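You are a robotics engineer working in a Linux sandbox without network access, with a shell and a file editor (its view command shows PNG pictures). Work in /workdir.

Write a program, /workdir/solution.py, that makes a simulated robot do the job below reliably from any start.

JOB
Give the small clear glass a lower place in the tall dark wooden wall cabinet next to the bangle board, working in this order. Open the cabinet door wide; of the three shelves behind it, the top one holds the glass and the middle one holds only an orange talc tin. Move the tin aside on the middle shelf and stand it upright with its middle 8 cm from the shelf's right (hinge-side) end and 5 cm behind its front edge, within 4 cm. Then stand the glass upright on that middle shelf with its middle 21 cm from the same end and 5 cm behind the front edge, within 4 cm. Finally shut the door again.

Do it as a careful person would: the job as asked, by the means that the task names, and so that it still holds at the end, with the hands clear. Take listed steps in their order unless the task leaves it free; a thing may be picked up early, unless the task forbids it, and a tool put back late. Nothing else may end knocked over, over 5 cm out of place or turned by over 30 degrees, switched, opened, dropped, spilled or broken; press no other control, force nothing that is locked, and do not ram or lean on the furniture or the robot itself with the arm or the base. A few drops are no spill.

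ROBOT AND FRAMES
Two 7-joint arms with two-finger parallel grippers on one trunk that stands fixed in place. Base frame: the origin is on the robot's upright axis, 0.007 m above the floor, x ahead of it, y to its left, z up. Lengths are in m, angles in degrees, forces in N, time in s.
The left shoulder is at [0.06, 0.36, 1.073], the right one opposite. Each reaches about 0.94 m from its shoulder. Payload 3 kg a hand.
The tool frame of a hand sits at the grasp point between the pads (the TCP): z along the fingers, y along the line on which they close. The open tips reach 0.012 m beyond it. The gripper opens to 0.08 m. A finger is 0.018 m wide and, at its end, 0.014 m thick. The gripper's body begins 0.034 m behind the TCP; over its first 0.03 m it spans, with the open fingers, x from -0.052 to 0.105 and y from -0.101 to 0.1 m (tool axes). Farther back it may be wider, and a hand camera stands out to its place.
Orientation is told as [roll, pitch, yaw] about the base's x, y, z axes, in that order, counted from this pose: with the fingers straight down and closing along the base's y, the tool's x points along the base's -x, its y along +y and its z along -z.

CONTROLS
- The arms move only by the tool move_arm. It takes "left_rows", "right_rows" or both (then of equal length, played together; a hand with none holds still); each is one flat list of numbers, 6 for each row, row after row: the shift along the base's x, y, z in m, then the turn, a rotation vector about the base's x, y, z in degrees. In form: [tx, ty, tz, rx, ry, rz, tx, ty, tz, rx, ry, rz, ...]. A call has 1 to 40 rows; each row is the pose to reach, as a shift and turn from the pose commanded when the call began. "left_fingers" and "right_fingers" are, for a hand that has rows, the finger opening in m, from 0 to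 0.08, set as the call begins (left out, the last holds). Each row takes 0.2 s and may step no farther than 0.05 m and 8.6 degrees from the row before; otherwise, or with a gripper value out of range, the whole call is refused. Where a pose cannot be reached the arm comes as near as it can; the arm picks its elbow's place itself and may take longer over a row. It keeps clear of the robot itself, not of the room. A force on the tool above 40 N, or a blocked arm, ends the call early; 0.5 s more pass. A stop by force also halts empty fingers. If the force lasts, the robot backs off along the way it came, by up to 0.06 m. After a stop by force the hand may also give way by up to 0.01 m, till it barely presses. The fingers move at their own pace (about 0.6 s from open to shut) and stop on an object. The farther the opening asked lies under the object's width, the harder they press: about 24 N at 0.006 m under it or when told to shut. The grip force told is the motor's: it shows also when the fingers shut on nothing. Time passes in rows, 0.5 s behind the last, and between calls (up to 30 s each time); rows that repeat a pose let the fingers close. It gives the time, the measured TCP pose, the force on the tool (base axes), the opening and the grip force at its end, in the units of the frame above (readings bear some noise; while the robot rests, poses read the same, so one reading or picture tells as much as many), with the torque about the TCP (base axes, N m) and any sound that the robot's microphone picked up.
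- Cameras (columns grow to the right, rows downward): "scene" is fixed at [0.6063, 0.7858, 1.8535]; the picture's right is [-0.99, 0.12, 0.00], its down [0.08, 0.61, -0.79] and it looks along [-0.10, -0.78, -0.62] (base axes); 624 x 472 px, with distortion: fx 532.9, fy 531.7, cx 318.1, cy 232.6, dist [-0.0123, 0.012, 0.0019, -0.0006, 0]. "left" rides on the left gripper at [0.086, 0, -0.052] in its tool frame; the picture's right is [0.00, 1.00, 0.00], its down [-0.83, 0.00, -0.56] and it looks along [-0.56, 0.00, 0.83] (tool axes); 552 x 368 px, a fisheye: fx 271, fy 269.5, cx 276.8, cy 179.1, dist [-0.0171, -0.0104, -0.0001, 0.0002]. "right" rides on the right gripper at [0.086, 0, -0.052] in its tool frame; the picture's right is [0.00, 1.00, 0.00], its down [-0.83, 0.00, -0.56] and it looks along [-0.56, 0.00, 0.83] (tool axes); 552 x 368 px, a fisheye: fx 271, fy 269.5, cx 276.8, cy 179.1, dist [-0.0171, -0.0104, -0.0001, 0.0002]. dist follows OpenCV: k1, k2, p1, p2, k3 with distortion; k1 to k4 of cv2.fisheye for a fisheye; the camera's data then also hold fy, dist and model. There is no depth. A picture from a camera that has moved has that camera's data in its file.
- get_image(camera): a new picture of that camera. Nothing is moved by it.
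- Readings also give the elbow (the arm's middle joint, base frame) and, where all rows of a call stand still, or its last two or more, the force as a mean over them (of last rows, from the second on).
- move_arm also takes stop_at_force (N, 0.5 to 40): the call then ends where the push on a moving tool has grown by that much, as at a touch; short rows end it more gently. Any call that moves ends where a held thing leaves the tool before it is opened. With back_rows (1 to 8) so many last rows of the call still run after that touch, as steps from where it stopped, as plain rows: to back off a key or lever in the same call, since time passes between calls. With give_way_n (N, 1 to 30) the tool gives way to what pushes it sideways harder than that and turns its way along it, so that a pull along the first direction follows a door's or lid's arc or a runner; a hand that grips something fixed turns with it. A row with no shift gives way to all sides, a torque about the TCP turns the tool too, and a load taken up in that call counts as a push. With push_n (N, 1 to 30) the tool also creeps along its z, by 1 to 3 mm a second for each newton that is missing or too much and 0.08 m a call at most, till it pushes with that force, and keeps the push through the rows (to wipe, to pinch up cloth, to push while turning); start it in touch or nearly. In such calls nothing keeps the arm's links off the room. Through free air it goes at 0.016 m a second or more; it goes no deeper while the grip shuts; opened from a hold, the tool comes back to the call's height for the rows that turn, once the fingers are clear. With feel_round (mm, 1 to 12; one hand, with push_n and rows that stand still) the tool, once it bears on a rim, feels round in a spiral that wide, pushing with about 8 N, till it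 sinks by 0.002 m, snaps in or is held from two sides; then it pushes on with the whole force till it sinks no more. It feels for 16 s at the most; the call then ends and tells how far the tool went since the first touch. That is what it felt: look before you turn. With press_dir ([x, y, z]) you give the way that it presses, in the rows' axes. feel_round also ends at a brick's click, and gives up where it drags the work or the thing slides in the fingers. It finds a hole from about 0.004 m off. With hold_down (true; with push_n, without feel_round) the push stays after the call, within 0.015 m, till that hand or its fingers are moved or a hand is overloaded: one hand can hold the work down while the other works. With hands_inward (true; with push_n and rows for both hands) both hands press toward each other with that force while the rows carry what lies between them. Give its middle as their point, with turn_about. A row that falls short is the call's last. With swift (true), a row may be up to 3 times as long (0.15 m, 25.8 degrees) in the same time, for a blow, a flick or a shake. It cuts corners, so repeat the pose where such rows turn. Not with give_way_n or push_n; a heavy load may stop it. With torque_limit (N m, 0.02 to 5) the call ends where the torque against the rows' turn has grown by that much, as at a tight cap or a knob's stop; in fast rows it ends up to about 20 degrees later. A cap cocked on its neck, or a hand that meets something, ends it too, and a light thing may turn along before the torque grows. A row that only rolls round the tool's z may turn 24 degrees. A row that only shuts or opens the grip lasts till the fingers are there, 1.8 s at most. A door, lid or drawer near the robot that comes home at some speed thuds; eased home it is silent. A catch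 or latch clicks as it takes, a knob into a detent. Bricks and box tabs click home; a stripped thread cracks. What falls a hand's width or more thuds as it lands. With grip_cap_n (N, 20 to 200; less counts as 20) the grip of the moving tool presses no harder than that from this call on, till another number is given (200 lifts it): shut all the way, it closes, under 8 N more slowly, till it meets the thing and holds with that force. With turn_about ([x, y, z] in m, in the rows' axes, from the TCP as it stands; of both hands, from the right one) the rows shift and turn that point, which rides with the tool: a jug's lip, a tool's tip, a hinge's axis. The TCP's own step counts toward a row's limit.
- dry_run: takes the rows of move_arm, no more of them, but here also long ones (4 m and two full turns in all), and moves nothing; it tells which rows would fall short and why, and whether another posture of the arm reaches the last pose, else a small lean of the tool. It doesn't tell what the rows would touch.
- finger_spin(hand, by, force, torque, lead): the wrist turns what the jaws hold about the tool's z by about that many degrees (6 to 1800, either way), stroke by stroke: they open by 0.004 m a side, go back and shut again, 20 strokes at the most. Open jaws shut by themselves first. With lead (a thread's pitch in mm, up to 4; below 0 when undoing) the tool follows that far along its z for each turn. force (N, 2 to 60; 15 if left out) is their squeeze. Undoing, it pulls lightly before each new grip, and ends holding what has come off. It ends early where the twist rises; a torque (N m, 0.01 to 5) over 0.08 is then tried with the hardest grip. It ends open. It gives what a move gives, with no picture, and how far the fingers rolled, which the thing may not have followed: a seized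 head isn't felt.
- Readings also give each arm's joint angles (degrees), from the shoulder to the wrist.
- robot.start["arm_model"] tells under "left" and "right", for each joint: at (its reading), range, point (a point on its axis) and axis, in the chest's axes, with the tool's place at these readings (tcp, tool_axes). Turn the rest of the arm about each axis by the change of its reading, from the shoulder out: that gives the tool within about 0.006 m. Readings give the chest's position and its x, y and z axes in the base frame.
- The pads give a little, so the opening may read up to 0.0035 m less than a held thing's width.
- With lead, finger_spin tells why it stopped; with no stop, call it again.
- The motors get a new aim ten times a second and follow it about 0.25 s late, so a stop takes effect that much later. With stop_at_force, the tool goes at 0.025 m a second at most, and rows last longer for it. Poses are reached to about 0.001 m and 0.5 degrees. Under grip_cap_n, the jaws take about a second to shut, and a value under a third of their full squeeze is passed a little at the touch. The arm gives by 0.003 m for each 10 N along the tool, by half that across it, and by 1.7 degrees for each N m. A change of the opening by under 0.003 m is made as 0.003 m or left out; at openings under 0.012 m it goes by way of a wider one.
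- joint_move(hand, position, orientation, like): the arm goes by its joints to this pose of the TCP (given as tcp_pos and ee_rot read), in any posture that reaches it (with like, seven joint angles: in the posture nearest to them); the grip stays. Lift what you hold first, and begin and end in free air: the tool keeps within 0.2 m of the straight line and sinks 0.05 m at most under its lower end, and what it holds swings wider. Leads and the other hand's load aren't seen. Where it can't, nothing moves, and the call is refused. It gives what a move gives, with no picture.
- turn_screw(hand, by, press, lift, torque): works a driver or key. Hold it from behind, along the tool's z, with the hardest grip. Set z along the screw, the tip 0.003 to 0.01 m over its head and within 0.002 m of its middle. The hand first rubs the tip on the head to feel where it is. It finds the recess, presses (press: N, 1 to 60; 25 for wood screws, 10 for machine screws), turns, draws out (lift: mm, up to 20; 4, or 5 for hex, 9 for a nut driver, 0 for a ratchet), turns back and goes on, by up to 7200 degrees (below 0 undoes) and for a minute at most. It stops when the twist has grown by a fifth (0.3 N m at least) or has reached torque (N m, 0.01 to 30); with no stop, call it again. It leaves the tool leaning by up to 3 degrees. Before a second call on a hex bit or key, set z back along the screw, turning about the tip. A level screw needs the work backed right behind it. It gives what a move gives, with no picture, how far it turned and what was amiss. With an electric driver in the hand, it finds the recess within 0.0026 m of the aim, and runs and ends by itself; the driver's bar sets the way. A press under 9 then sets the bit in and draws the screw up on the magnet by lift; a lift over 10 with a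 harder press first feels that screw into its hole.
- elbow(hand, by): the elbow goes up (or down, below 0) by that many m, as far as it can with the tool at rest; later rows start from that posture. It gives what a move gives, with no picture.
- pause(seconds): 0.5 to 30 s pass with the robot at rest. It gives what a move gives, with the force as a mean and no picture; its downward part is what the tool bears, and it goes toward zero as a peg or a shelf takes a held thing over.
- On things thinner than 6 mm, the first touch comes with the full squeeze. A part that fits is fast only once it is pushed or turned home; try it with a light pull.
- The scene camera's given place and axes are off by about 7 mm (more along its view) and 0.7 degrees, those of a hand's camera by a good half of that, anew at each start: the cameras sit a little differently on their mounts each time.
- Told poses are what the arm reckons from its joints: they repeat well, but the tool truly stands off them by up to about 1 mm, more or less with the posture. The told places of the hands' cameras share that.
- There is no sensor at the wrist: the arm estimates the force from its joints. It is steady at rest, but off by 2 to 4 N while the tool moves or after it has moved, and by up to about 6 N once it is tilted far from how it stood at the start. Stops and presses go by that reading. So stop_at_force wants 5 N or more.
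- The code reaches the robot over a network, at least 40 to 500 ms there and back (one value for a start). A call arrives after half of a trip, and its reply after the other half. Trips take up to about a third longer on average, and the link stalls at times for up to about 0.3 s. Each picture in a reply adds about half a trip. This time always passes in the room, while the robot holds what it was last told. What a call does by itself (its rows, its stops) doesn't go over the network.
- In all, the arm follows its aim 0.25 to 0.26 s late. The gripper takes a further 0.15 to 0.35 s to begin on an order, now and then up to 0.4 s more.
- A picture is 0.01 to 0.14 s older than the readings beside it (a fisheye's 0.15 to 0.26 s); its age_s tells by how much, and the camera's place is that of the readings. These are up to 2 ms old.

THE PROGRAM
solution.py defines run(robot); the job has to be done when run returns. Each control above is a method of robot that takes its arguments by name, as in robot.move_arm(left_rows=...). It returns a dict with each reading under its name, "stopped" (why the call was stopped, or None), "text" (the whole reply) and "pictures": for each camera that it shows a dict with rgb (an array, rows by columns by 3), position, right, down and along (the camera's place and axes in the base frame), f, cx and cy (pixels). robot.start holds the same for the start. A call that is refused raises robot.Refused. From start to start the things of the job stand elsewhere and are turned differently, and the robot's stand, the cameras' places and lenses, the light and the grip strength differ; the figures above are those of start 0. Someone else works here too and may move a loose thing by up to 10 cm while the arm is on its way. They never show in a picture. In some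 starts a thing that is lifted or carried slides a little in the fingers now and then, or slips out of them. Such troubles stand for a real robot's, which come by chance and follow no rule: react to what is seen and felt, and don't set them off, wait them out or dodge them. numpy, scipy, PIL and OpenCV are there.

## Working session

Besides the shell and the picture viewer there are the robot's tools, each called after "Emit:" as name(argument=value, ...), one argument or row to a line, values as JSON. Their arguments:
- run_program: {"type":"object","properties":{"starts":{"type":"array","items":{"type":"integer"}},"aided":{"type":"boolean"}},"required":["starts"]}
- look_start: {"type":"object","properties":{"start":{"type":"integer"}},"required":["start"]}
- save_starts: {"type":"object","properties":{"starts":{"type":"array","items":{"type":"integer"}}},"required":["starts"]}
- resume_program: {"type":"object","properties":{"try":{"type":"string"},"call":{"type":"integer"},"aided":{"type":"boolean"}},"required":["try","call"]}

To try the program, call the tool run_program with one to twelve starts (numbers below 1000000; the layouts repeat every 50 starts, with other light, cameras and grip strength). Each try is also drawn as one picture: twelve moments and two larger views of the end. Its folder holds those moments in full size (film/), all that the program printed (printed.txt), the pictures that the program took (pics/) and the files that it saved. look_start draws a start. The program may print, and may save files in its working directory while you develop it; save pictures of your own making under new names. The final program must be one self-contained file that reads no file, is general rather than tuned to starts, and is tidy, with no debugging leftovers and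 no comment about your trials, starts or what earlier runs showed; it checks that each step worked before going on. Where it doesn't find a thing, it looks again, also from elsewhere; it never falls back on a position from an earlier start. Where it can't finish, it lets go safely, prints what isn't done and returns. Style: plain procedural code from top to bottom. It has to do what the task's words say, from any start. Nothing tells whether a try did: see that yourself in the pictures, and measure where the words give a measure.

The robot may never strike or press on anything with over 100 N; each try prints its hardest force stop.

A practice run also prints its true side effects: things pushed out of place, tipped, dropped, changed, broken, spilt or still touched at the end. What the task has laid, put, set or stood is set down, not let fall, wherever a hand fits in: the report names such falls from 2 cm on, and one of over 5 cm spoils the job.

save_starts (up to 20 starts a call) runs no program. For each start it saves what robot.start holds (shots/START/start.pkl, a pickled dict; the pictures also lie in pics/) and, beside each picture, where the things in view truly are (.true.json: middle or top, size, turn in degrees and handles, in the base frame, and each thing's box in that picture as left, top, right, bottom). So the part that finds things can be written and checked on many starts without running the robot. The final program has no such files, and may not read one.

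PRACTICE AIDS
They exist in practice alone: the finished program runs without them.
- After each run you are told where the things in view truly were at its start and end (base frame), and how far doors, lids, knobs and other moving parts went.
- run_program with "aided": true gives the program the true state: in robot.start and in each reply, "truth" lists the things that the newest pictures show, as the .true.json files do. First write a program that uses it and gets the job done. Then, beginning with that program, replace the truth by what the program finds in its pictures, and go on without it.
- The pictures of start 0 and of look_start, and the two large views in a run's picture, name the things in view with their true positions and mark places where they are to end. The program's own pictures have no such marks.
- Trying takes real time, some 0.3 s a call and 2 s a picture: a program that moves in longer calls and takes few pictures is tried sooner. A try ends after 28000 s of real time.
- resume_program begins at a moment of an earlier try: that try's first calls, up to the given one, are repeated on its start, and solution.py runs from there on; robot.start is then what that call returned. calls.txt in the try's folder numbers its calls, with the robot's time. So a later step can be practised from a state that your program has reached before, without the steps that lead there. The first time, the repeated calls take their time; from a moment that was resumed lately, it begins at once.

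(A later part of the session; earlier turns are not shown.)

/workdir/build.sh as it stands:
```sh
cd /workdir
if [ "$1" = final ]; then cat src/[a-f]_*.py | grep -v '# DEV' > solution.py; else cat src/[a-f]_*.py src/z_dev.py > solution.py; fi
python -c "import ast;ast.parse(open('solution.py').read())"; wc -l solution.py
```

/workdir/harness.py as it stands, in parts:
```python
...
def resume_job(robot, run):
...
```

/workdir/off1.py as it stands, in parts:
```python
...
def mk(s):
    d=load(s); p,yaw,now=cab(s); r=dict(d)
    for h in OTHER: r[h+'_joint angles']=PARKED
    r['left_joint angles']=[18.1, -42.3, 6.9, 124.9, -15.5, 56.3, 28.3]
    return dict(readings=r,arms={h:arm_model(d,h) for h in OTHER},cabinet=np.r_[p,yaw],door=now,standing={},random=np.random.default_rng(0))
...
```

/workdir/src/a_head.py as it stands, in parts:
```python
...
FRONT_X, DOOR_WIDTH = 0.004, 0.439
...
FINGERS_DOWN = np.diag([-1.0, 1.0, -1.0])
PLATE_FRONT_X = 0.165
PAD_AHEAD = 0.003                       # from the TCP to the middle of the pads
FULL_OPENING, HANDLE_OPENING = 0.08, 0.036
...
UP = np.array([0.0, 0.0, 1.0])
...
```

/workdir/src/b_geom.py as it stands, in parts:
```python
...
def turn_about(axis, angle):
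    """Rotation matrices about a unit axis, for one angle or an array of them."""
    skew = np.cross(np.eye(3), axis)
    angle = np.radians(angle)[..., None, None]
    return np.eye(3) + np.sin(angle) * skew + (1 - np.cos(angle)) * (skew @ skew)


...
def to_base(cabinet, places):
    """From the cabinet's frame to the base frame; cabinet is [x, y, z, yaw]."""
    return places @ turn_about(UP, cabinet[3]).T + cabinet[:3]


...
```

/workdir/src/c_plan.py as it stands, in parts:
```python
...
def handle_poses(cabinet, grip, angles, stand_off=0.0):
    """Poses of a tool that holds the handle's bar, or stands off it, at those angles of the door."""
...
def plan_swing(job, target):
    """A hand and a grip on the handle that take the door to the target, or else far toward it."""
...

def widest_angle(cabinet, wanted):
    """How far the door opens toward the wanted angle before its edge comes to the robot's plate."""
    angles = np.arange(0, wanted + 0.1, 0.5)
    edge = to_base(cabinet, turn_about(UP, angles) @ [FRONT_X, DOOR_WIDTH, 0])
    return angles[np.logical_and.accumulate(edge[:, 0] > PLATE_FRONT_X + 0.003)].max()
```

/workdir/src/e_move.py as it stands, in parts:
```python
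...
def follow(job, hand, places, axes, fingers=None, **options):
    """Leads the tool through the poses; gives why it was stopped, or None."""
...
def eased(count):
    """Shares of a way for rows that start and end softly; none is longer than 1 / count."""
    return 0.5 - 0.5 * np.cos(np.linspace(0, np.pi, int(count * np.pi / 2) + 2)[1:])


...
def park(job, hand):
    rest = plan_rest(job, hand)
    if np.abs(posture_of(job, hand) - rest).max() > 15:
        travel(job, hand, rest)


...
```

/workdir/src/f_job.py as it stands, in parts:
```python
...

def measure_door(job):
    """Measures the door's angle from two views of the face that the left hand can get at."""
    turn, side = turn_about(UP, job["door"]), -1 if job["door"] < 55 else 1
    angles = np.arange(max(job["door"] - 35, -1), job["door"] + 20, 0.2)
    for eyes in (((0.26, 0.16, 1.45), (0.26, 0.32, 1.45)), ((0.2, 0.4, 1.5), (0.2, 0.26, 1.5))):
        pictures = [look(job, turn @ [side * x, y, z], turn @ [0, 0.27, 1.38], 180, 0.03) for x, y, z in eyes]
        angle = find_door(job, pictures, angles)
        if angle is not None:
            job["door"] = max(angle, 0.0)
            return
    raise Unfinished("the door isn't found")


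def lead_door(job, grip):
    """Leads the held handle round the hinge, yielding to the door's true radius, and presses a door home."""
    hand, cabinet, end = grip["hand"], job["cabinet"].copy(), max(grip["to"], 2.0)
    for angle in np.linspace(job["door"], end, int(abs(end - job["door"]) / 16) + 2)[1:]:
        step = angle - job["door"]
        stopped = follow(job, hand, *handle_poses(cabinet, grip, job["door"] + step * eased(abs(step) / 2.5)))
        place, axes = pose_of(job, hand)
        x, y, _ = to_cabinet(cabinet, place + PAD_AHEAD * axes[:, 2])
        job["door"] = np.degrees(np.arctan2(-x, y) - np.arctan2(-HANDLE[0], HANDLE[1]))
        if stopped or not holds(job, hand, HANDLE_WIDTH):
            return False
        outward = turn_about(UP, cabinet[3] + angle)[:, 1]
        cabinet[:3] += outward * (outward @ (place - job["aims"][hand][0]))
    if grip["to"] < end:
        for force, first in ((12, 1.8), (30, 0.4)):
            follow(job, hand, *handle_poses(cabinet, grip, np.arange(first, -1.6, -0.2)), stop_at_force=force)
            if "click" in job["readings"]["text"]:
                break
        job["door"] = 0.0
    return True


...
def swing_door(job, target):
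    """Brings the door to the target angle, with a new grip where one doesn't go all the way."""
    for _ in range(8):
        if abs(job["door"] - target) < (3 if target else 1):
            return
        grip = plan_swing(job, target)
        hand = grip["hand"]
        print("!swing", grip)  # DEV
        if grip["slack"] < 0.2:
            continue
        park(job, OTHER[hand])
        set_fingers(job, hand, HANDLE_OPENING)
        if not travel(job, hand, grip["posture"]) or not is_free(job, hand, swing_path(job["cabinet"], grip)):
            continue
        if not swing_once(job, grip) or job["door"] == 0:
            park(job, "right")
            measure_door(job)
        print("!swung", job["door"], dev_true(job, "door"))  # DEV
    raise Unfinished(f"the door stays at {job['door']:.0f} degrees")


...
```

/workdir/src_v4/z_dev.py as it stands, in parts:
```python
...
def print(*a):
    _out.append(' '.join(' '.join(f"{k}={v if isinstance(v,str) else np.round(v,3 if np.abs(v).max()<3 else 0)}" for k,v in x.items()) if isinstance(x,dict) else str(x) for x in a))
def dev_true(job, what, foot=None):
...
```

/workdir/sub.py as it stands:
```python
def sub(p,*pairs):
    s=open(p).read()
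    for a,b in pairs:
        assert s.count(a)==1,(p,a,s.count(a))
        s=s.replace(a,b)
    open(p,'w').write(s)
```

View /workdir/m.png

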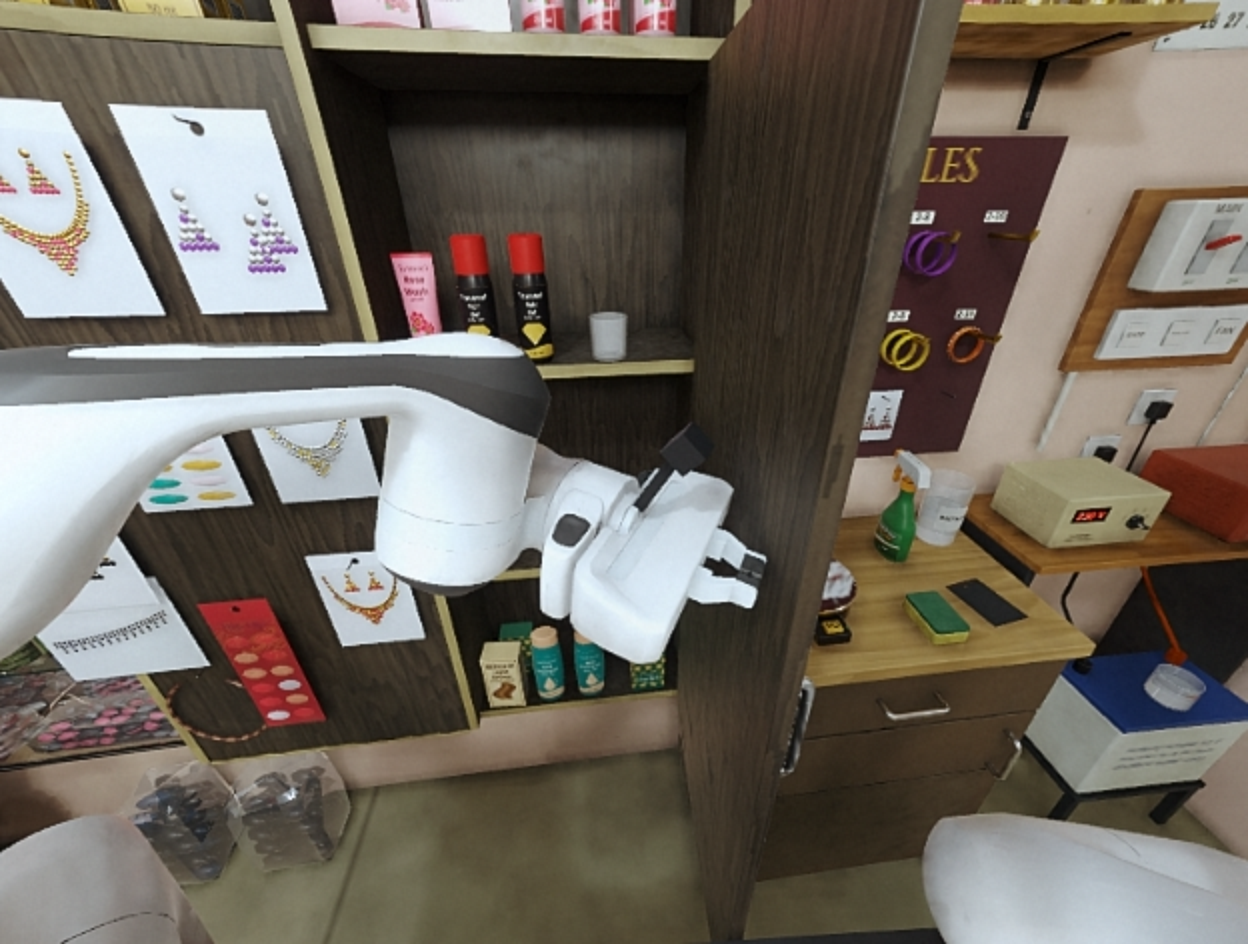

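```bash
cd /workdir && export OMP_NUM_THREADS=1 OPENBLAS_NUM_THREADS=1; cat > map8.py <<'E'
import sys
from off1 import *
for s in map(int,sys.argv[1:]):
    job=mk(s); print('START',s)
    for tg in (95,0):
        for k in range(3):
            g=plan_swing(job,tg); job['door']=g['to']; print('  ->',g['hand'],round(g['to']),round(g['slack'],2),flush=True)
            if abs(job['door']-tg)<3: break
E
(python map8.py 16 > m8a.txt 2>&1 &) ; timeout 560 python map8.py 34 > m8b.txt 2>&1; sleep 20; cat m8a.txt m8b.txt | cut -c1-200; grep -h "^!survey" runs/045_*/dev.txt | cut -c1-50 | paste - -
```

```text
START 16
  swing from=0.0 to=95.0 flip=0.844 pitch=46.0 skew0=24.0 skew1=22.0 skew2=25.0 hand=right posture=[-61. -50.  98.  99.  53.  33.  -2.] slack=0.92
  -> right 95 0.92
  swing from=95.0 to=0.0 flip=0.601 pitch=42.0 skew0=25.0 skew1=29.0 skew2=17.0 hand=right posture=[   6.  -54.  -13.  156.   29.  104. -123.] slack=1.189
  -> right 0 1.19
START 34
  swing from=11.0 to=95.0 flip=0.677 pitch=47.0 skew0=19.0 skew1=24.0 skew2=23.0 hand=right posture=[-59. -48. 101.  99.  44.  32.   7.] slack=1.205
  -> right 95 1.2
  swing from=95.0 to=0.0 flip=0.962 pitch=34.0 skew0=29.0 skew1=30.0 skew2=7.0 hand=right posture=[   9.  -52.   -6.  161.   44.   99. -121.] slack=1.173
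  -> right 0 1.17
!survey [6, 4, 0, 0] [-1.6  0.6  8.  -0. ] [-1.074	!survey [6, 7, 2, 2] [-1.3  0.6 -0.2  0. ] [-1.206
!survey [6, 6, 0, 0] [-1.3 -0.1 -8.  -0. ] [-0.408	!survey [6, 9, 3, 2] [-1.1 -0.1  0.4 -0. ] [-0.498
!survey [6, 4, 0, 0] [-1.2 -1.8  7.   0. ] [-0.972	!survey [6, 7, 3, 2] [-0.9 -1.8  0.1  0. ] [-0.924
!survey [6, 4, 0, 0] [-0.4  0.1 -8.   0. ] [-1.544	!survey [6, 7, 3, 2] [-0.1  0.4 -0.   0.2] [-1.219
!survey [6, 4, 0, 0] [-1.6 -1.5  2.  -0.1] [-2.987	!survey [6, 7, 3, 2] [-1.6 -1.4  2.4 -0.1] [-2.956
!survey [6, 4, 0, 0] [  0.4   0.4 -10.    0.2] [-3	!survey [6, 7, 3, 2] [0.5 0.4 0.1 0.2] [-3.0172 -1
!survey [6, 4, 0, 0] [-0.8  0.   5.   0.1] [3.013 	!survey [6, 7, 3, 2] [-0.5  0.   0.6  0.2] [ 3.241
!survey [6, 6, 0, 0] [-0.6 -1.4 -8.  -0. ] [-2.150	!survey [6, 9, 2, 3] [-0.4 -1.3  1.2 -0. ] [-2.119
!survey [6, 6, 0, 0] [-3.3 -1.4 -2.  -0.1] [-4.707	!survey [6, 9, 3, 2] [-2.9 -1.4  0.1 -0.1] [-4.645
!survey [6, 4, 0, 0] [-1.2 -0.2  7.  -0. ] [ 1.373	!survey [6, 7, 3, 2] [-0.8 -0.3  0.8 -0.1] [ 1.410
```

```bash
cd /workdir && python - <<'E'
from sub import sub
sub('src/a_head.py',('PLATE_FRONT_X = 0.165\n','PLATE_FRONT_X, PLATE_DOUBT = 0.16, 0.005        # its edge, and how unsure the door\'s gap to it is\n'))
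sub('src/c_plan.py',
('''def widest_angle(cabinet, wanted):
    """How far the door opens toward the wanted angle before its edge comes to the robot's plate."""
    angles = np.arange(0, wanted + 0.1, 0.5)
    edge = to_base(cabinet, turn_about(UP, angles) @ [FRONT_X, DOOR_WIDTH, 0])
    return angles[np.logical_and.accumulate(edge[:, 0] > PLATE_FRONT_X + 0.003)].max()
''','''def plate_gap(cabinet, angles):
    """The gap between the door's edge and the robot's plate, at those angles of the door."""
    return to_base(cabinet, turn_about(UP, angles) @ [FRONT_X, DOOR_WIDTH, 0])[..., 0] - PLATE_FRONT_X


def widest_angle(cabinet, wanted):
    """The wanted angle of the door, or one short of the robot's plate where the door can't pass it."""
    angles = np.arange(0, wanted + 0.1, 0.5)
    gaps = plate_gap(cabinet, angles)
    return wanted if gaps.min() > -PLATE_DOUBT else angles[np.argmax(gaps < PLATE_DOUBT)]
'''))
sub('src/f_job.py',
('''        step = angle - job["door"]
        stopped = follow(job, hand, *handle_poses(cabinet, grip, job["door"] + step * eased(abs(step) / 2.5)))
''','''        angles = job["door"] + (angle - job["door"]) * eased(abs(angle - job["door"]) / 2.5)
        care = {"stop_at_force": 18} if plate_gap(cabinet, angles).min() < PLATE_DOUBT else {}
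        stopped = follow(job, hand, *handle_poses(cabinet, grip, angles), **care)
'''),
('''            measure_door(job)
        print("!swung"''','''            measure_door(job)
            if job["door"] < target and plate_gap(job["cabinet"], job["door"]) < PLATE_DOUBT:
                return
        print("!swung"'''),
('''"""Brings the door to the target angle, with a new grip where one doesn't go all the way."""''',
 '''"""Brings the door to the target angle, or as wide as the robot's plate lets it, in as many grips as needed."""'''))
E
cat > t6.py <<'E'
def _run(robot):
    job = resume_job(robot, '045_start66'); job['door'] = 75.5
    park(job, 'right'); measure_door(job); print('!!', job['door'], dev_true(job, 'door'))
    for t in (95, 58, 108, 45):
        swing_door(job, t); park(job, 'right'); a = job['door']; measure_door(job); print('!!', t, a, job['door'], dev_true(job, 'door'))
E
sh tb.sh t6.py
```

```text
(no output)
```

Emit:
resume_program(
  try="045_start66",
  call=93,
  aided=true,
)

```text
start 66: the program ran to its end; ended at 413 s after 163 calls; force stops 0; side effects: none; picture: runs/047_start66/film.png
truly, at the start (base frame, m): dark cabinet door middle [0.601, 0.075, 1.114], turned to 0.0 degrees (shut 0.0, open 110.0); earring card middle [0.554, 0.412, 1.514], turned -86.0 degrees; soap box middle [0.65, 0.139, 1.719], turned -84.0 degrees; talc tin middle [0.67, -0.067, 1.777], turned -85.0 degrees
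truly, at the end (base frame, m): dark cabinet door middle [0.446, 0.01, 1.114], turned to 44.8 degrees (shut 0.0, open 110.0)
truly, parts that move: dark cabinet door turns from 0 (shut) to 110 (open) degrees: 0 at the start, 0 to 107.6 on the way, 44.8 at the end; turntable plate turns from 0 (shut) to 360 (open) degrees: -0 at the start, -0 to -0 on the way, -0 at the end
!! 75.7000000000005 true 75.5
!! 95 94.9926663329488 95.1926663329493 true 95.0
!! 58 57.94963043745365 58.149630437453524 true 58.1
!! 108 107.60290776763125 108.00290776763175 true 107.6
!! 45 44.959957241965746 44.55995724196563 true 44.8
```

```bash
cd /workdir && grep "^!\| move r" runs/047_start66/dev.txt | grep -v landed | cut -c1-190 | head -50; sh build.sh
```

```text
!door 75.7000000000005 0.95 0.13 true 75.5
!! 75.7000000000005 true 75.5
!swing from=76.0 to=95.0 flip=0.962 pitch=47.0 skew0=23.0 skew1=20.0 skew2=-8.0 hand=right posture=[  3. -73.  14. 166.  56.  92. -96.] slack=1.338 merit=26.0
   22 move r 168.2 [0.182, -0.6125, 1.6198] [-10 -42 -25  75   0 100   0] F [-3.0, -2.5, -0.1] w 0.036 0.1 [75.5] 
   28 move r 177.8 [0.2115, -0.1079, 1.1096] [  8 -73  22 169  64  86 -96] F [-1.1, 0.2, -0.6] w 0.036 0.2 [75.5] 
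   29 move r 179.8 [0.2152, -0.1091, 1.1095] [  7 -72  22 169  64  85 -96] F [12.4, -0.5, -1.1] w 0.0119 21.3 [75.9] 
   30 move r 183.2 [0.2149, -0.1735, 1.1093] [   4  -70    8  169   49   94 -107] F [12.9, 3.6, -1.2] w 0.0119 21.1 [85.4] 
   31 move r 186.8 [0.2248, -0.2377, 1.1092] [   2  -62   -3  165   35   99 -120] F [0.0, 1.5, -1.4] w 0.0119 20.6 [95.0] 
   32 move r 188.6 [0.2248, -0.2379, 1.1092] [   2  -62   -3  165   35   99 -120] F [-0.3, 1.1, -1.7] w 0.036 0.1 [95.0] 
   33 move r 190.1 [0.2413, -0.2678, 1.1462] [   0  -58   -7  157   30  104 -121] F [-0.6, 1.8, -4.0] w 0.036 0.0 [95.0] 
!swung 94.9926663329488 true 95.0
!door 95.1926663329493 0.93 0.12 true 95.0
!! 95 94.9926663329488 95.1926663329493 true 95.0
!swing from=95.0 to=58.0 flip=0.764 pitch=40.0 skew0=23.0 skew1=40.0 skew2=-21.0 hand=right posture=[ -16.  -52.    1.  156.   36.  113. -134.] slack=1.328 merit=27.0
   55 move r 225.4 [0.1817, -0.6127, 1.6197] [-10 -42 -25  75   0 100   0] F [-2.4, -1.5, -1.0] w 0.036 0.1 [95.0] 
   61 move r 235.6 [0.2211, -0.2389, 1.1091] [ -11  -58    3  164   40  108 -130] F [0.3, -0.8, 0.3] w 0.036 0.0 [95.0] 
   62 move r 237.6 [0.2251, -0.2391, 1.109] [ -11  -57    3  163   40  108 -130] F [12.4, 2.6, -2.4] w 0.0119 20.9 [95.3] 
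   63 move r 241.8 [0.2137, -0.1565, 1.1093] [  -7  -69   16  169   60  103 -115] F [14.7, -0.9, -1.3] w 0.0119 21.3 [83.0] 
   64 move r 244.0 [0.2202, -0.0727, 1.1092] [ -3 -75  33 169  82  92 -99] F [-1.7, 0.1, 0.8] w 0.0119 21.2 [70.6] 
   65 move r 246.3 [0.2447, 0.0089, 1.1094] [ -4 -75  52 162  99  77 -83] F [-5.5, -1.5, 0.2] w 0.0119 21.1 [58.1] 
   66 move r 248.2 [0.2455, 0.0081, 1.1092] [ -4 -76  52 162  99  76 -83] F [-2.5, -0.4, 0.3] w 0.036 0.0 [58.1] 
   67 move r 249.6 [0.241, -0.0301, 1.1408] [ -3 -79  41 164  90  81 -81] F [-1.7, -0.1, -1.9] w 0.036 0.2 [58.1] 
!swung 57.94963043745365 true 58.1
!door 58.149630437453524 0.9 0.09 true 58.1
!! 58 57.94963043745365 58.149630437453524 true 58.1
!swing from=58.0 to=108.0 flip=0.664 pitch=48.0 skew0=21.0 skew1=29.0 skew2=9.0 hand=right posture=[ 20. -61.  31. 161.  67.  57. -69.] slack=1.042 merit=26.0
   96 move r 294.0 [0.1821, -0.6119, 1.6194] [-10 -42 -25  75   0 100   0] F [-1.9, -2.5, -0.1] w 0.036 0.0 [58.1] 
   102 move r 304.5 [0.2408, 0.0069, 1.1096] [ 20 -54  39 160  75  49 -73] F [-0.7, 0.0, -0.8] w 0.036 0.0 [58.1] 
   103 move r 306.8 [0.2439, 0.0052, 1.1095] [ 20 -54  38 160  75  49 -73] F [7.2, -2.8, -1.9] w 0.0119 20.8 [58.3] 
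   104 move r 309.1 [0.2202, -0.075, 1.1093] [ 24 -65  21 169  63  66 -84] F [11.8, -0.6, -0.9] w 0.0119 21.4 [70.7] 
   105 move r 311.3 [0.2147, -0.1596, 1.1091] [ 19 -69   2 170  44  82 -97] F [4.3, 2.7, -0.2] w 0.0119 20.7 [83.2] 
   106 move r 313.6 [0.2268, -0.2432, 1.109] [  16  -63  -14  165   26   94 -113] F [4.2, 2.3, -1.5] w 0.0119 20.7 [95.7] 
   107 move r 315.8 [0.2552, -0.319, 1.1088] [  17  -52  -26  155   13  100 -127] F [-0.1, 13.7, -1.2] w 0.0119 21.0 [107.6] 
   108 move r 317.9 [0.2552, -0.319, 1.1088] [  17  -52  -26  155   13  100 -127] F [0.2, 2.1, -1.3] w 0.036 0.0 [107.6] 
   109 move r 319.3 [0.278, -0.3469, 1.1466] [  19  -47  -29  146   11  105 -128] F [-1.5, -0.2, -2.3] w 0.036 0.0 [107.6] 
!swung 107.60290776763125 true 107.6
!door 108.00290776763175 0.93 0.13 true 107.6
!! 108 107.60290776763125 108.00290776763175 true 107.6
!swing from=108.0 to=45.0 flip=1.0 pitch=44.0 skew0=12.0 skew1=40.0 skew2=4.0 hand=right posture=[  -0.  -44.  -19.  148.   19.  108. -133.] slack=1.159 merit=27.0
   127 move r 351.0 [0.1819, -0.612, 1.6194] [-10 -42 -25  75   0 100   0] F [-2.2, -1.6, -2.3] w 0.036 0.0 [107.6] 
   133 move r 361.4 [0.2505, -0.3207, 1.1097] [   2  -50  -17  157   21  103 -131] F [-0.8, 0.1, 0.9] w 0.036 0.1 [107.6] 
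   134 move r 363.4 [0.2536, -0.3181, 1.1085] [   2  -50  -17  157   21  102 -131] F [12.2, 7.7, -0.6] w 0.0119 20.8 [107.6] 
   135 move r 368.6 [0.2206, -0.2194, 1.1087] [   3  -65   -3  167   39   97 -115] F [17.3, 2.3, -2.3] w 0.0119 21.0 [92.1] 
   136 move r 373.7 [0.2151, -0.1126, 1.109] [ 10 -70  18 170  63  84 -98] F [-0.3, -0.3, 0.3] w 0.0119 20.7 [76.4] 
   137 move r 376.4 [0.2385, -0.008, 1.1088] [  8 -63  42 162  84  65 -83] F [-4.6, 0.5, -2.0] w 0.0119 21.1 [60.6] 
   138 move r 379.1 [0.2891, 0.0862, 1.1091] [ -6 -57  64 147  93  46 -64] F [-4.7, 2.1, 0.1] w 0.0119 20.9 [44.8] 
   139 move r 380.9 [0.2891, 0.0861, 1.1091] [ -6 -57  64 147  93  46 -64] F [-3.9, 0.9, 0.0] w 0.036 0.1 [44.8] 
   140 move r 382.3 [0.2752, 0.0532, 1.144] [  0 -62  55 151  86  51 -60] F [-2.4, -0.9, -1.2] w 0.036 0.0 [44.8] 
!swung 44.959957241965746 true 44.8
!door 44.55995724196563 0.9 0.13 true 44.8
1153 solution.py
```

Emit:
run_program(
  starts=[116,84,65,74,108,71,75,79,55,62],
  aided=true,
)

```text
start 116: the program ran to its end; ended at 349 s after 252 calls; force stops 0; side effects: none; picture: runs/048_start116/film.png
truly, at the start (base frame, m): dark cabinet door middle [0.601, 0.075, 1.114], turned to 0.0 degrees (shut 0.0, open 110.0); earring card middle [0.554, 0.412, 1.514], turned -86.0 degrees
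truly, at the end (base frame, m): dark cabinet door middle [0.601, 0.075, 1.114], turned to -0.0 degrees (shut 0.0, open 110.0); earring card middle [0.554, 0.412, 1.514], turned -86.0 degrees; necklace card middle [0.554, 0.412, 1.244], turned -86.0 degrees
truly, parts that move: dark cabinet door turns from 0 (shut) to 110 (open) degrees: 0 at the start, 0 to 95.3 on the way, -0 at the end; turntable switch slides from 0 (shut) to 2 (open) mm: -0 at the start, -0 to -0 on the way, -0 at the end; turntable plate turns from 0 (shut) to 360 (open) degrees: -0 at the start, -0 to -0 on the way, -0 at the end
Done: the tin and the glass stand on the middle shelf, and the door is shut.

start 84: the program ran to its end; ended at 383 s after 241 calls; force stops 0; side effects: none; picture: runs/048_start84/film.png
truly, at the start (base frame, m): dark cabinet door middle [0.575, 0.114, 1.108], turned to 11.3 degrees (shut 0.0, open 110.0); talc tin middle [0.688, 0.113, 1.008], turned -91.0 degrees; blending glass middle [0.666, 0.03, 1.346], turned 25.0 degrees; bangle middle [0.798, -0.26, 1.271], turned -91.0 degrees; bangle middle [0.756, -0.539, 1.271], turned -91.0 degrees; bangle middle [0.794, -0.4, 1.441], turned -91.0 degrees; bangle middle [0.791, -0.54, 1.271], turned -91.0 degrees; bangle middle [0.756, -0.539, 1.441], turned -91.0 degrees; bangle middle [0.791, -0.54, 1.441], turned -91.0 degrees; earring card middle [0.806, -0.26, 1.123], turned -91.0 degrees; earring card middle [0.799, -0.54, 1.123], turned -91.0 degrees; glass cleaner trigger middle [0.733, -0.568, 1.026], turned to -0.0 degrees (shut 0.0, open 20.0); bangle middle [0.788, -0.68, 1.271], turned -91.0 degrees; body spray can middle [0.679, 0.14, 1.401], turned -88.0 degrees;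 body spray can middle [0.68, 0.214, 1.401], turned -93.0 degrees; soap box middle [0.674, 0.173, 1.701], turned -89.0 degrees
truly, at the end (base frame, m): dark cabinet door middle [0.619, 0.115, 1.108], turned to -0.0 degrees (shut 0.0, open 110.0); earring card middle [0.604, 0.455, 1.508], turned -91.0 degrees; soap box middle [0.674, 0.173, 1.701], turned -89.0 degrees; necklace card middle [0.604, 0.455, 1.238], turned -91.0 degrees; talc tin middle [0.682, 0.095, 1.771], turned -91.0 degrees
truly, parts that move: dark cabinet door turns from 0 (shut) to 110 (open) degrees: 11.3 at the start, -0 to 95.5 on the way, -0 at the end; glass cleaner trigger turns from 0 (shut) to 20 (open) degrees: -0 at the start, -0 to -0 on the way, -0 at the end; turntable switch slides from 0 (shut) to 2 (open) mm: -0 at the start, -0 to -0 on the way, -0 at the end; turntable plate turns from 0 (shut) to 360 (open) degrees: -0 at the start, -0 to -0 on the way, -0 at the end
Done: the tin and the glass stand on the middle shelf, and the door is shut.

start 65: the program ran to its end; ended at 471 s after 317 calls; force stops 0; side effects: none; picture: runs/048_start65/film.png
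truly, at the start (base frame, m): dark cabinet door middle [0.608, 0.056, 1.118], turned to 12.6 degrees (shut 0.0, open 110.0); talc tin middle [0.719, 0.055, 1.018], turned -91.0 degrees; blending glass middle [0.707, -0.024, 1.356], turned -91.0 degrees; earring card middle [0.64, 0.397, 1.518], turned -91.0 degrees; body spray can middle [0.71, 0.157, 1.41], turned -93.0 degrees; body spray can middle [0.709, 0.083, 1.41], turned -88.0 degrees; soap box middle [0.711, 0.116, 1.723], turned -89.0 degrees
truly, at the end (base frame, m): dark cabinet door middle [0.657, 0.057, 1.118], turned to 0.0 degrees (shut 0.0, open 110.0); earring card middle [0.64, 0.397, 1.518], turned -91.0 degrees; soap box middle [0.711, 0.116, 1.723], turned -89.0 degrees; soap box middle [0.715, 0.213, 1.723], turned -88.0 degrees; necklace card middle [0.64, 0.397, 1.248], turned -91.0 degrees; talc tin middle [0.72, 0.037, 1.78], turned -91.0 degrees; talc tin middle [0.719, -0.028, 1.78], turned -90.0 degrees; talc tin middle [0.713, -0.091, 1.78], turned -90.0 degrees
truly, parts that move: dark cabinet door turns from 0 (shut) to 110 (open) degrees: 12.6 at the start, 0 to 95.3 on the way, 0 at the end; turntable switch slides from 0 (shut) to 2 (open) mm: -0 at the start, -0 to -0 on the way, -0 at the end; turntable plate turns from 0 (shut) to 360 (open) degrees: -0 at the start, -0 to -0 on the way, -0 at the end
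Done: the tin and the glass stand on the middle shelf, and the door is shut.

start 74: the program ran to its end; ended at 359 s after 260 calls; force stops 0; side effects: none; picture: runs/048_start74/film.png
truly, at the start (base frame, m): dark cabinet door middle [0.625, 0.024, 1.113], turned to 10.4 degrees (shut 0.0, open 110.0); talc tin middle [0.721, 0.019, 1.013], turned -93.0 degrees; blending glass middle [0.707, -0.06, 1.35], turned -93.0 degrees; earring card middle [0.66, 0.363, 1.513], turned -93.0 degrees; body spray can middle [0.715, 0.121, 1.405], turned -94.0 degrees; body spray can middle [0.714, 0.046, 1.405], turned -90.0 degrees
truly, at the end (base frame, m): dark cabinet door middle [0.665, 0.023, 1.113], turned to -0.0 degrees (shut 0.0, open 110.0); earring card middle [0.66, 0.363, 1.513], turned -93.0 degrees; soap box middle [0.722, 0.079, 1.718], turned -91.0 degrees; necklace card middle [0.66, 0.363, 1.243], turned -93.0 degrees; talc tin middle [0.727, 0.0, 1.775], turned -93.0 degrees; talc tin middle [0.725, -0.065, 1.775], turned -92.0 degrees; talc tin middle [0.716, -0.128, 1.775], turned -92.0 degrees
truly, parts that move: dark cabinet door turns from 0 (shut) to 110 (open) degrees: 10.4 at the start, -0 to 95.3 on the way, -0 at the end; glass cleaner trigger turns from 0 (shut) to 20 (open) degrees: -0 at the start, -0 to -0 on the way, -0 at the end; turntable plate turns from 0 (shut) to 360 (open) degrees: -0 at the start, -0 to -0 on the way, -0 at the end; turntable switch slides from 0 (shut) to 2 (open) mm: -0 at the start, -0 to -0 on the way, -0 at the end; bangle cupboard first drawer slides from 0 (shut) to 250 (open) mm: 0 at the start, 0 to 0 on the way, 0 at the end
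Done: the tin and the glass stand on the middle shelf, and the door is shut.

start 108: the program ran to its end; ended at 486 s after 299 calls; force stops 0; side effects: none; picture: runs/048_start108/film.png
truly, at the start (base frame, m): dark cabinet door middle [0.484, 0.51, 1.121], turned to 0.0 degrees (shut 0.0, open 110.0); earring card middle [0.252, 0.759, 1.521], turned -51.0 degrees
truly, at the end (base frame, m): dark cabinet door middle [0.484, 0.51, 1.121], turned to -0.0 degrees (shut 0.0, open 110.0); earring card middle [0.252, 0.759, 1.521], turned -51.0 degrees; necklace card middle [0.252, 0.759, 1.251], turned -51.0 degrees
truly, parts that move: dark cabinet door turns from 0 (shut) to 110 (open) degrees: 0 at the start, 0 to 95.4 on the way, -0 at the end; turntable switch slides from 0 (shut) to 2 (open) mm: -0 at the start, -0 to -0 on the way, -0 at the end; turntable plate turns from 0 (shut) to 360 (open) degrees: -0 at the start, -0 to -0 on the way, -0 at the end; bangle cupboard first drawer slides from 0 (shut) to 250 (open) mm: 0 at the start, 0 to 0 on the way, 0 at the end
Done: the tin and the glass stand on the middle shelf, and the door is shut.

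start 71: the program ran to its end; ended at 388 s after 254 calls; force stops 0; side effects: none; picture: runs/048_start71/film.png
truly, at the start (base frame, m): dark cabinet door middle [0.616, -0.073, 1.107], turned to 20.3 degrees (shut 0.0, open 110.0); talc tin middle [0.745, -0.068, 1.007], turned -91.0 degrees; dark cabinet middle shelf top [0.807, -0.069, 0.945], turned -91.0 degrees; blending glass middle [0.733, -0.148, 1.345], turned -91.0 degrees; necklace card middle [0.679, 0.274, 1.237], turned -91.0 degrees; hair clip card middle [0.683, 0.454, 1.237], turned -91.0 degrees; earring card middle [0.679, 0.274, 1.507], turned -91.0 degrees; necklace card middle [0.683, 0.454, 1.507], turned -91.0 degrees; necklace card middle [0.665, 0.656, 1.377], turned -91.0 degrees; necklace card middle [0.673, 0.655, 1.234], turned -91.0 degrees; body spray can middle [0.737, 0.033, 1.4], turned -93.0 degrees; earring card middle [0.682, 0.662, 1.089], turned -91.0 degrees; necklace card middle [0.679, 0.274, 0.937], turned -91.0 degrees; body spray can middle [0.737, -0.041, 1.4], turned -88.0 degrees
truly, at the end (base frame, m): dark cabinet door middle [0.693, -0.066, 1.107], turned to -0.0 degrees (shut 0.0, open 110.0); earring card middle [0.679, 0.274, 1.507], turned -91.0 degrees; necklace card middle [0.679, 0.274, 1.237], turned -91.0 degrees; talc tin middle [0.756, -0.087, 1.77], turned -91.0 degrees; talc tin middle [0.755, -0.151, 1.77], turned -90.0 degrees; talc tin middle [0.814, -0.088, 1.77], turned -96.0 degrees; talc tin middle [0.748, -0.215, 1.77], turned -91.0 degrees
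truly, parts that move: dark cabinet door turns from 0 (shut) to 110 (open) degrees: 20.3 at the start, -0 to 95.2 on the way, -0 at the end; turntable switch slides from 0 (shut) to 2 (open) mm: -0 at the start, -0 to -0 on the way, -0 at the end; turntable plate turns from 0 (shut) to 360 (open) degrees: -0 at the start, -0 to -0 on the way, -0 at the end
Done: the tin and the glass stand on the middle shelf, and the door is shut.

start 75: the program ran to its end; ended at 420 s after 267 calls; force stops 0; side effects: none; picture: runs/048_start75/film.png
truly, at the start (base frame, m): dark cabinet door middle [0.791, 0.057, 1.12], turned to 0.0 degrees (shut 0.0, open 110.0); bangle middle [0.933, -0.317, 1.453], turned -92.0 degrees; bangle middle [0.968, -0.318, 1.283], turned -92.0 degrees; bangle middle [0.968, -0.318, 1.453], turned -92.0 degrees; bangle middle [0.926, -0.597, 1.283], turned -92.0 degrees; turntable switch middle [0.66, -0.38, 0.884], slid to -0.0 (shut 0.0, open 0.002); earring card middle [0.976, -0.318, 1.135], turned -92.0 degrees; bangle middle [0.926, -0.597, 1.453], turned -92.0 degrees
truly, at the end (base frame, m): dark cabinet door middle [0.791, 0.057, 1.12], turned to -0.0 degrees (shut 0.0, open 110.0); earring card middle [0.777, 0.397, 1.52], turned -92.0 degrees; soap box middle [0.85, 0.213, 1.713], turned -88.0 degrees; soap box middle [0.846, 0.116, 1.725], turned -89.0 degrees; soap box middle [0.892, 0.115, 1.725], turned -93.0 degrees; necklace card middle [0.777, 0.397, 1.25], turned -92.0 degrees; talc tin middle [0.854, 0.037, 1.783], turned -92.0 degrees; talc tin middle [0.853, -0.028, 1.783], turned -90.0 degrees; talc tin middle [0.912, 0.035, 1.783], turned -96.0 degrees; talc tin middle [0.846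, -0.091, 1.783], turned -91.0 degrees
truly, parts that move: dark cabinet door turns from 0 (shut) to 110 (open) degrees: 0 at the start, 0 to 94.9 on the way, -0 at the end; turntable switch slides from 0 (shut) to 2 (open) mm: -0 at the start, -0 to -0 on the way, -0 at the end; turntable plate turns from 0 (shut) to 360 (open) degrees: -0 at the start, -0 to -0 on the way, -0 at the end
Done: the tin and the glass stand on the middle shelf, and the door is shut.

start 79: the program ran to its end; ended at 371 s after 241 calls; force stops 0; side effects: none; picture: runs/048_start79/film.png
truly, at the start (base frame, m): dark cabinet door middle [0.664, -0.058, 1.108], turned to 15.5 degrees (shut 0.0, open 110.0); talc tin middle [0.793, -0.049, 1.008], turned -87.0 degrees; dark cabinet middle shelf top [0.837, -0.047, 0.945], turned -87.0 degrees; blending glass middle [0.772, -0.129, 1.345], turned 136.0 degrees; earring card middle [0.686, 0.287, 1.508], turned -87.0 degrees
truly, at the end (base frame, m): dark cabinet door middle [0.723, -0.051, 1.108], turned to -0.0 degrees (shut 0.0, open 110.0); earring card middle [0.686, 0.287, 1.508], turned -87.0 degrees; necklace card middle [0.686, 0.287, 1.238], turned -87.0 degrees; talc tin middle [0.788, -0.067, 1.77], turned -87.0 degrees; talc tin middle [0.791, -0.132, 1.77], turned -86.0 degrees; talc tin middle [0.846, -0.065, 1.77], turned -92.0 degrees; talc tin middle [0.789, -0.196, 1.77], turned -87.0 degrees
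truly, parts that move: dark cabinet door turns from 0 (shut) to 110 (open) degrees: 15.5 at the start, -0 to 95.2 on the way, -0 at the end; turntable switch slides from 0 (shut) to 2 (open) mm: -0 at the start, -0 to -0 on the way, -0 at the end; turntable plate turns from 0 (shut) to 360 (open) degrees: -0 at the start, -0 to -0 on the way, -0 at the end
Done: the tin and the glass stand on the middle shelf, and the door is shut.

start 55: the program ran to its end; ended at 431 s after 279 calls; force stops 0; side effects: none; picture: runs/048_start55/film.png
truly, at the start (base frame, m): dark cabinet door middle [0.724, 0.057, 1.103], turned to 13.9 degrees (shut 0.0, open 110.0); talc tin middle [0.833, 0.056, 1.003], turned -92.0 degrees; blending glass middle [0.82, -0.024, 1.341], turned -92.0 degrees
truly, at the end (base frame, m): dark cabinet door middle [0.778, 0.058, 1.103], turned to -0.0 degrees (shut 0.0, open 110.0); earring card middle [0.766, 0.398, 1.503], turned -92.0 degrees; soap box middle [0.833, 0.116, 1.708], turned -90.0 degrees; necklace card middle [0.766, 0.398, 1.233], turned -92.0 degrees; talc tin middle [0.84, 0.037, 1.766], turned -92.0 degrees; talc tin middle [0.839, -0.028, 1.766], turned -91.0 degrees; talc tin middle [0.898, 0.035, 1.766], turned -96.0 degrees; talc tin middle [0.831, -0.091, 1.766], turned -91.0 degrees
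truly, parts that move: dark cabinet door turns from 0 (shut) to 110 (open) degrees: 13.9 at the start, -0 to 95.5 on the way, -0 at the end; turntable switch slides from 0 (shut) to 2 (open) mm: -0 at the start, -0 to -0 on the way, -0 at the end; turntable plate turns from 0 (shut) to 360 (open) degrees: -0 at the start, -0 to -0 on the way, -0 at the end
Done: the tin and the glass stand on the middle shelf, and the door is shut.

start 62: the program ran to its end; ended at 383 s after 247 calls; force stops 0; side effects: none; picture: runs/048_start62/film.png
truly, at the start (base frame, m): dark cabinet door middle [0.771, 0.053, 1.119], turned to 0.0 degrees (shut 0.0, open 110.0); necklace card middle [0.779, 0.394, 1.249], turned -95.0 degrees; earring card middle [0.779, 0.394, 1.519], turned -95.0 degrees; hair clip card middle [0.795, 0.573, 1.249], turned -95.0 degrees; bangle middle [0.888, -0.329, 1.452], turned -95.0 degrees; bangle middle [0.923, -0.332, 1.282], turned -95.0 degrees; necklace card middle [0.795, 0.573, 1.519], turned -95.0 degrees; bangle middle [0.923, -0.332, 1.452], turned -95.0 degrees; earring card middle [0.931, -0.333, 1.134], turned -95.0 degrees; necklace card middle [0.779, 0.394, 0.949], turned -95.0 degrees; turntable switch middle [0.612, -0.374, 0.882], slid to -0.0 (shut 0.0, open 0.002); turntable plate middle [0.72, -0.384, 0.896], turned to -0.0 degrees (shut 0.0, open 360.0)
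truly, at the end (base frame, m): dark cabinet door middle [0.771, 0.053, 1.119], turned to -0.0 degrees (shut 0.0, open 110.0); earring card middle [0.779, 0.394, 1.519], turned -95.0 degrees; soap box middle [0.829, 0.108, 1.724], turned -93.0 degrees; soap box middle [0.84, 0.205, 1.724], turned -92.0 degrees; soap box middle [0.875, 0.104, 1.724], turned -97.0 degrees; necklace card middle [0.779, 0.394, 1.249], turned -95.0 degrees; talc tin middle [0.832, 0.029, 1.781], turned -95.0 degrees; talc tin middle [0.827, -0.036, 1.781], turned -94.0 degrees; talc tin middle [0.89, 0.024, 1.781], turned -99.0 degrees
truly, parts that move: dark cabinet door turns from 0 (shut) to 110 (open) degrees: 0 at the start, 0 to 94.4 on the way, -0 at the end; turntable switch slides from 0 (shut) to 2 (open) mm: -0 at the start, -0 to -0 on the way, -0 at the end; turntable plate turns from 0 (shut) to 360 (open) degrees: -0 at the start, -0 to -0 on the way, -0 at the end
Done: the tin and the glass stand on the middle shelf, and the door is shut.
```

```bash
cd /workdir; python ev.py 'runs/048_*'; grep -h "^!unseen\|^!see" runs/048_*/dev.txt | cut -c1-130 | head; grep -h "^!rough" runs/048_*/dev.txt | awk '{print $NF}' | tr '\n' ' '; sh build.sh final; grep -n -i "dev\|trial\|start [0-9]\|open(\|pickle\|truth" solution.py; awk 'length>120{print FNR": "length}' solution.py; python - <<'E'
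import ast,collections
t=ast.parse(open('solution.py').read())
loads=collections.Counter(n.id for n in ast.walk(t) if isinstance(n,ast.Name) and isinstance(n.ctx,ast.Load))
for n in t.body:
    if isinstance(n,ast.FunctionDef):
        if not loads[n.name]: print('unused fn',n.name)
        l={x.id for x in ast.walk(n) if isinstance(x,ast.Name) and isinstance(x.ctx,ast.Load)}
        s={x.id for x in ast.walk(n) if isinstance(x,ast.Name) and isinstance(x.ctx,ast.Store)}|{a.arg for a in n.args.args}
        if s-l-{'_'}: print(n.name,s-l)
    if isinstance(n,ast.Assign):
        for x in ast.walk(n.targets[0]):
            if isinstance(x,ast.Name) and not loads[x.id]: print('unused',x.id)
E
```

```text
048_start55 OK  [-1 -1 -1] [-3  0  0] can [0.059 0.246] 0 sl [2.02, 2.015, 1.177, 2.088]
048_start62 OK  [0 0 0] [-1  0  0] can [0.065 0.246] 0 sl [1.766, 1.976, 1.197, 2.01]
048_start65 OK  [0 0 0] [-1  0  0] can [0.065 0.246] 2 sl [1.604, 1.887, 1.188, -0.372, 0.308, 1.184, 1.94] 172:jump glass [0.065 0.139 1.32 ]->[0.152 0.135 1.32 ] tilt0 195:jump glass [0.152 0.135 1.32 ]->[0.158 0.133 1.32 ] tilt0
048_start71 OK  [ 0 -1 -1] [-1 -1  0] can [0.056 0.246] 0 sl [1.965, 2.03, 1.291, 1.752]
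048_start74 OK  [0 0 0] [0 1 0] can [0.06  0.246] 0 sl [1.363, 1.902, 1.235, 1.541]
048_start75 OK  [0 2 0] [-1  1  0] can [0.072 0.246] 0 sl [1.922, 2.034, 0.811, 2.038]
048_start79 OK  [0 0 0] [1 1 0] can [0.073 0.246] 0 sl [2.053, 1.809, 1.712, 2.147]
048_start84 OK  [-1 -2  0] [-2 -2  0] can [0.073 0.246] 0 sl [1.253, 1.887, 1.484, 1.237]
048_start108 OK  [-1 -1  0] [-1  0  1] can [0.06  0.246] 0 sl [1.005, 0.976, 1.108, 1.96, 1.103, 1.397, 1.088]
048_start116 OK  [0 0 0] [-1  0  0] can [0.057 0.247] 0 sl [0.911, 1.97, 1.232, 1.297]
0.75 0.78 0.81 0.81 0.79 0.77 0.8 0.81 0.8 0.8 1089 solution.py
```

```bash
cd /workdir && grep -n "^!draw" runs/048_start65/dev.txt | cut -c1-330; grep -A22 "^replay 0.[23]" runs/048_start65/dev.txt | cut -c1-170 | head -30; grep "^!survey" runs/048_start65/dev.txt; ls runs/048_start65/pics | grep png | tr '\n' ' '
```

```text
189:!draw [0.153 0.136 1.32 ] lane=-16.0 lane y=0.123 bend=0.478 take=8.0 early=0.092 put=-1.69 x=0.061 y=0.136 away=-18.0 aside=-0.005 pitch=20.0 ahead=0.009 hand=left posture=[  19.   -7.   14.  106.  -51.   19. -124.] slack=0.308 merit=6.0
replay 0.30833323597908024
   191 picture 29 [('c tin', [0.723, -0.074, 1.018], 0), ('glass', [0.794, -0.03, 1.356], 0), ('c tin', [0.719, -0.028, 1.78], 0), ('c tin', [0.72, 0.037, 1.78], 0), ('c 
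see glass [0.153 0.136 1.32 ] 1.0 0.47 [ 0.2  0.3 -0.2]
   192 move l 289.8 [0.7419, -0.062, 1.3915] [  21   22   14   72  -48   24 -134] F [-1.1, -0.8, -1.3] w 0.0792 0.1 [95.3] 
   194 picture 30 [('c tin', [0.723, -0.074, 1.018], 0), ('glass', [0.794, -0.03, 1.356], 0), ('c tin', [0.719, -0.028, 1.78], 0), ('c tin', [0.713, -0.091, 1.78], 0), ('
   195 move l 294.2 [0.7951, -0.0338, 1.3912] [  32   37    5   43  -57   51 -122] F [-1.6, -0.1, -2.6] w 0.0792 0.1 [95.3] 
   197 picture 31 [('c tin', [0.723, -0.074, 1.018], 0), ('glass', [0.8, -0.032, 1.356], 0), ('c tin', [0.719, -0.028, 1.78], 0), ('c tin', [0.713, -0.091, 1.78], 0), ('c
   198 move l 296.8 [0.7954, -0.0343, 1.3732] [  31   35    4   50  -59   48 -118] F [-0.4, 1.0, -2.7] w 0.0792 0.1 [95.3] 
   200 picture 32 [('c tin', [0.723, -0.074, 1.018], 0), ('glass', [0.8, -0.032, 1.356], 0), ('c tin', [0.719, -0.028, 1.78], 0), ('c tin', [0.713, -0.091, 1.78], 0), ('c
   201 move l 300.5 [0.7954, -0.0343, 1.3732] [  31   35    4   50  -59   48 -118] F [-0.4, 0.9, -2.7] w 0.0541 18.3 [95.3] 
   202 move l 301.9 [0.7954, -0.0343, 1.3732] [  31   35    4   50  -59   48 -118] F [-0.5, 0.9, -2.8] w 0.0541 18.0 [95.3] 
   203 move l 303.3 [0.7954, -0.0343, 1.3732] [  31   35    4   50  -59   48 -118] F [-0.5, 1.0, -2.8] w 0.0541 17.5 [95.3] 
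   205 picture 33 [('c tin', [0.723, -0.074, 1.018], 0), ('glass', [0.8, -0.033, 1.356], 0), ('c tin', [0.719, -0.028, 1.78], 0), ('c tin', [0.713, -0.091, 1.78], 0), ('c
   206 move l 307.7 [0.7425, -0.0622, 1.373] [  21   21   13   74  -50   22 -132] F [1.4, -0.1, -2.3] w 0.0541 18.0 [95.3] 
   208 picture 34 [('c tin', [0.723, -0.074, 1.018], 0), ('glass', [0.747, -0.063, 1.356], 0), ('c tin', [0.719, -0.028, 1.78], 0), ('c tin', [0.713, -0.091, 1.78], 0), (
   209 move l 311.1 [0.7025, -0.0492, 1.3729] [  22   12   11   85  -54   21 -124] F [-0.5, -1.6, -4.4] w 0.0541 18.8 [95.3] 
   211 picture 35 [('c tin', [0.723, -0.074, 1.018], 0), ('glass', [0.707, -0.051, 1.356], 0), ('c tin', [0.719, -0.028, 1.78], 0), ('c tin', [0.713, -0.091, 1.78], 0), (
   212 move l 313.9 [0.7024, -0.0275, 1.3731] [  26   11    9   84  -64   34 -111] F [-1.2, -1.1, -3.2] w 0.0541 18.1 [95.3] 
   214 picture 36 [('c tin', [0.723, -0.074, 1.018], 0), ('glass', [0.707, -0.028, 1.356], 0), ('c tin', [0.719, -0.028, 1.78], 0), ('c tin', [0.713, -0.091, 1.78], 0), (
   215 move l 317.1 [0.7022, -0.0278, 1.3732] [  26   11    9   84  -64   35 -110] F [-1.1, -0.4, -3.2] w 0.0799 0.1 [95.3] 
   216 move l 318.3 [0.7033, -0.0279, 1.3914] [  26   12    9   82  -62   36 -113] F [-1.0, -0.1, -4.7] w 0.0799 0.1 [95.3] 
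   218 picture 37 [('c tin', [0.723, -0.074, 1.018], 0), ('glass', [0.707, -0.028, 1.356], 0), ('c tin', [0.719, -0.028, 1.78], 0), ('c tin', [0.713, -0.091, 1.78], 0), (
   219 move l 323.1 [0.6186, 0.0043, 1.3913] [  23   -6    7  107  -46   14 -130] F [-0.6, -1.4, -2.0] w 0.0799 0.1 [95.3] 
!survey [6, 4, 0, 0] [-0.7 -0.6 -6.   0. ] [-0.4865  0.6736 -1.5179 -0.0293  0.646  -0.0282]
!survey [6, 7, 3, 2] [-0.5 -0.7 -0.2 -0. ] [-0.0731  0.8478 -1.5585 -0.0987  0.5998 -0.0047]
000_left.png 000_right.png 000_scene.png 002_left.png 004_right.png 020_left.png 031_left.png 046_left.png 054_left.png 059_left.png 071_left.png 076_left.png 086_left.png 129_left.png 136_left.png 141_left.png 147_left.png 156_left.png 160_left.png 163_left.png 166_left.png 171_left.png 174_left.png 180_left.png 183_left.png 192_left.png 197_left.png 203_left.png 206_left.png 209_left.png 214_left.png 218_left.png 225_left.png 228_left.png 232_left.png 235_left.png 240_left.png 243_left.png 247_left.png 250_left.png 254_left.png 257_left.png 264_left.png 268_left.png 274_left.png 277_left.png 280_left.png 283_left.png 287_left.png 291_left.png 294_left.png 297_left.png 302_left.png 306_left.png 310_left.png 313_left.png 355_left.png 359_left.png 
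```

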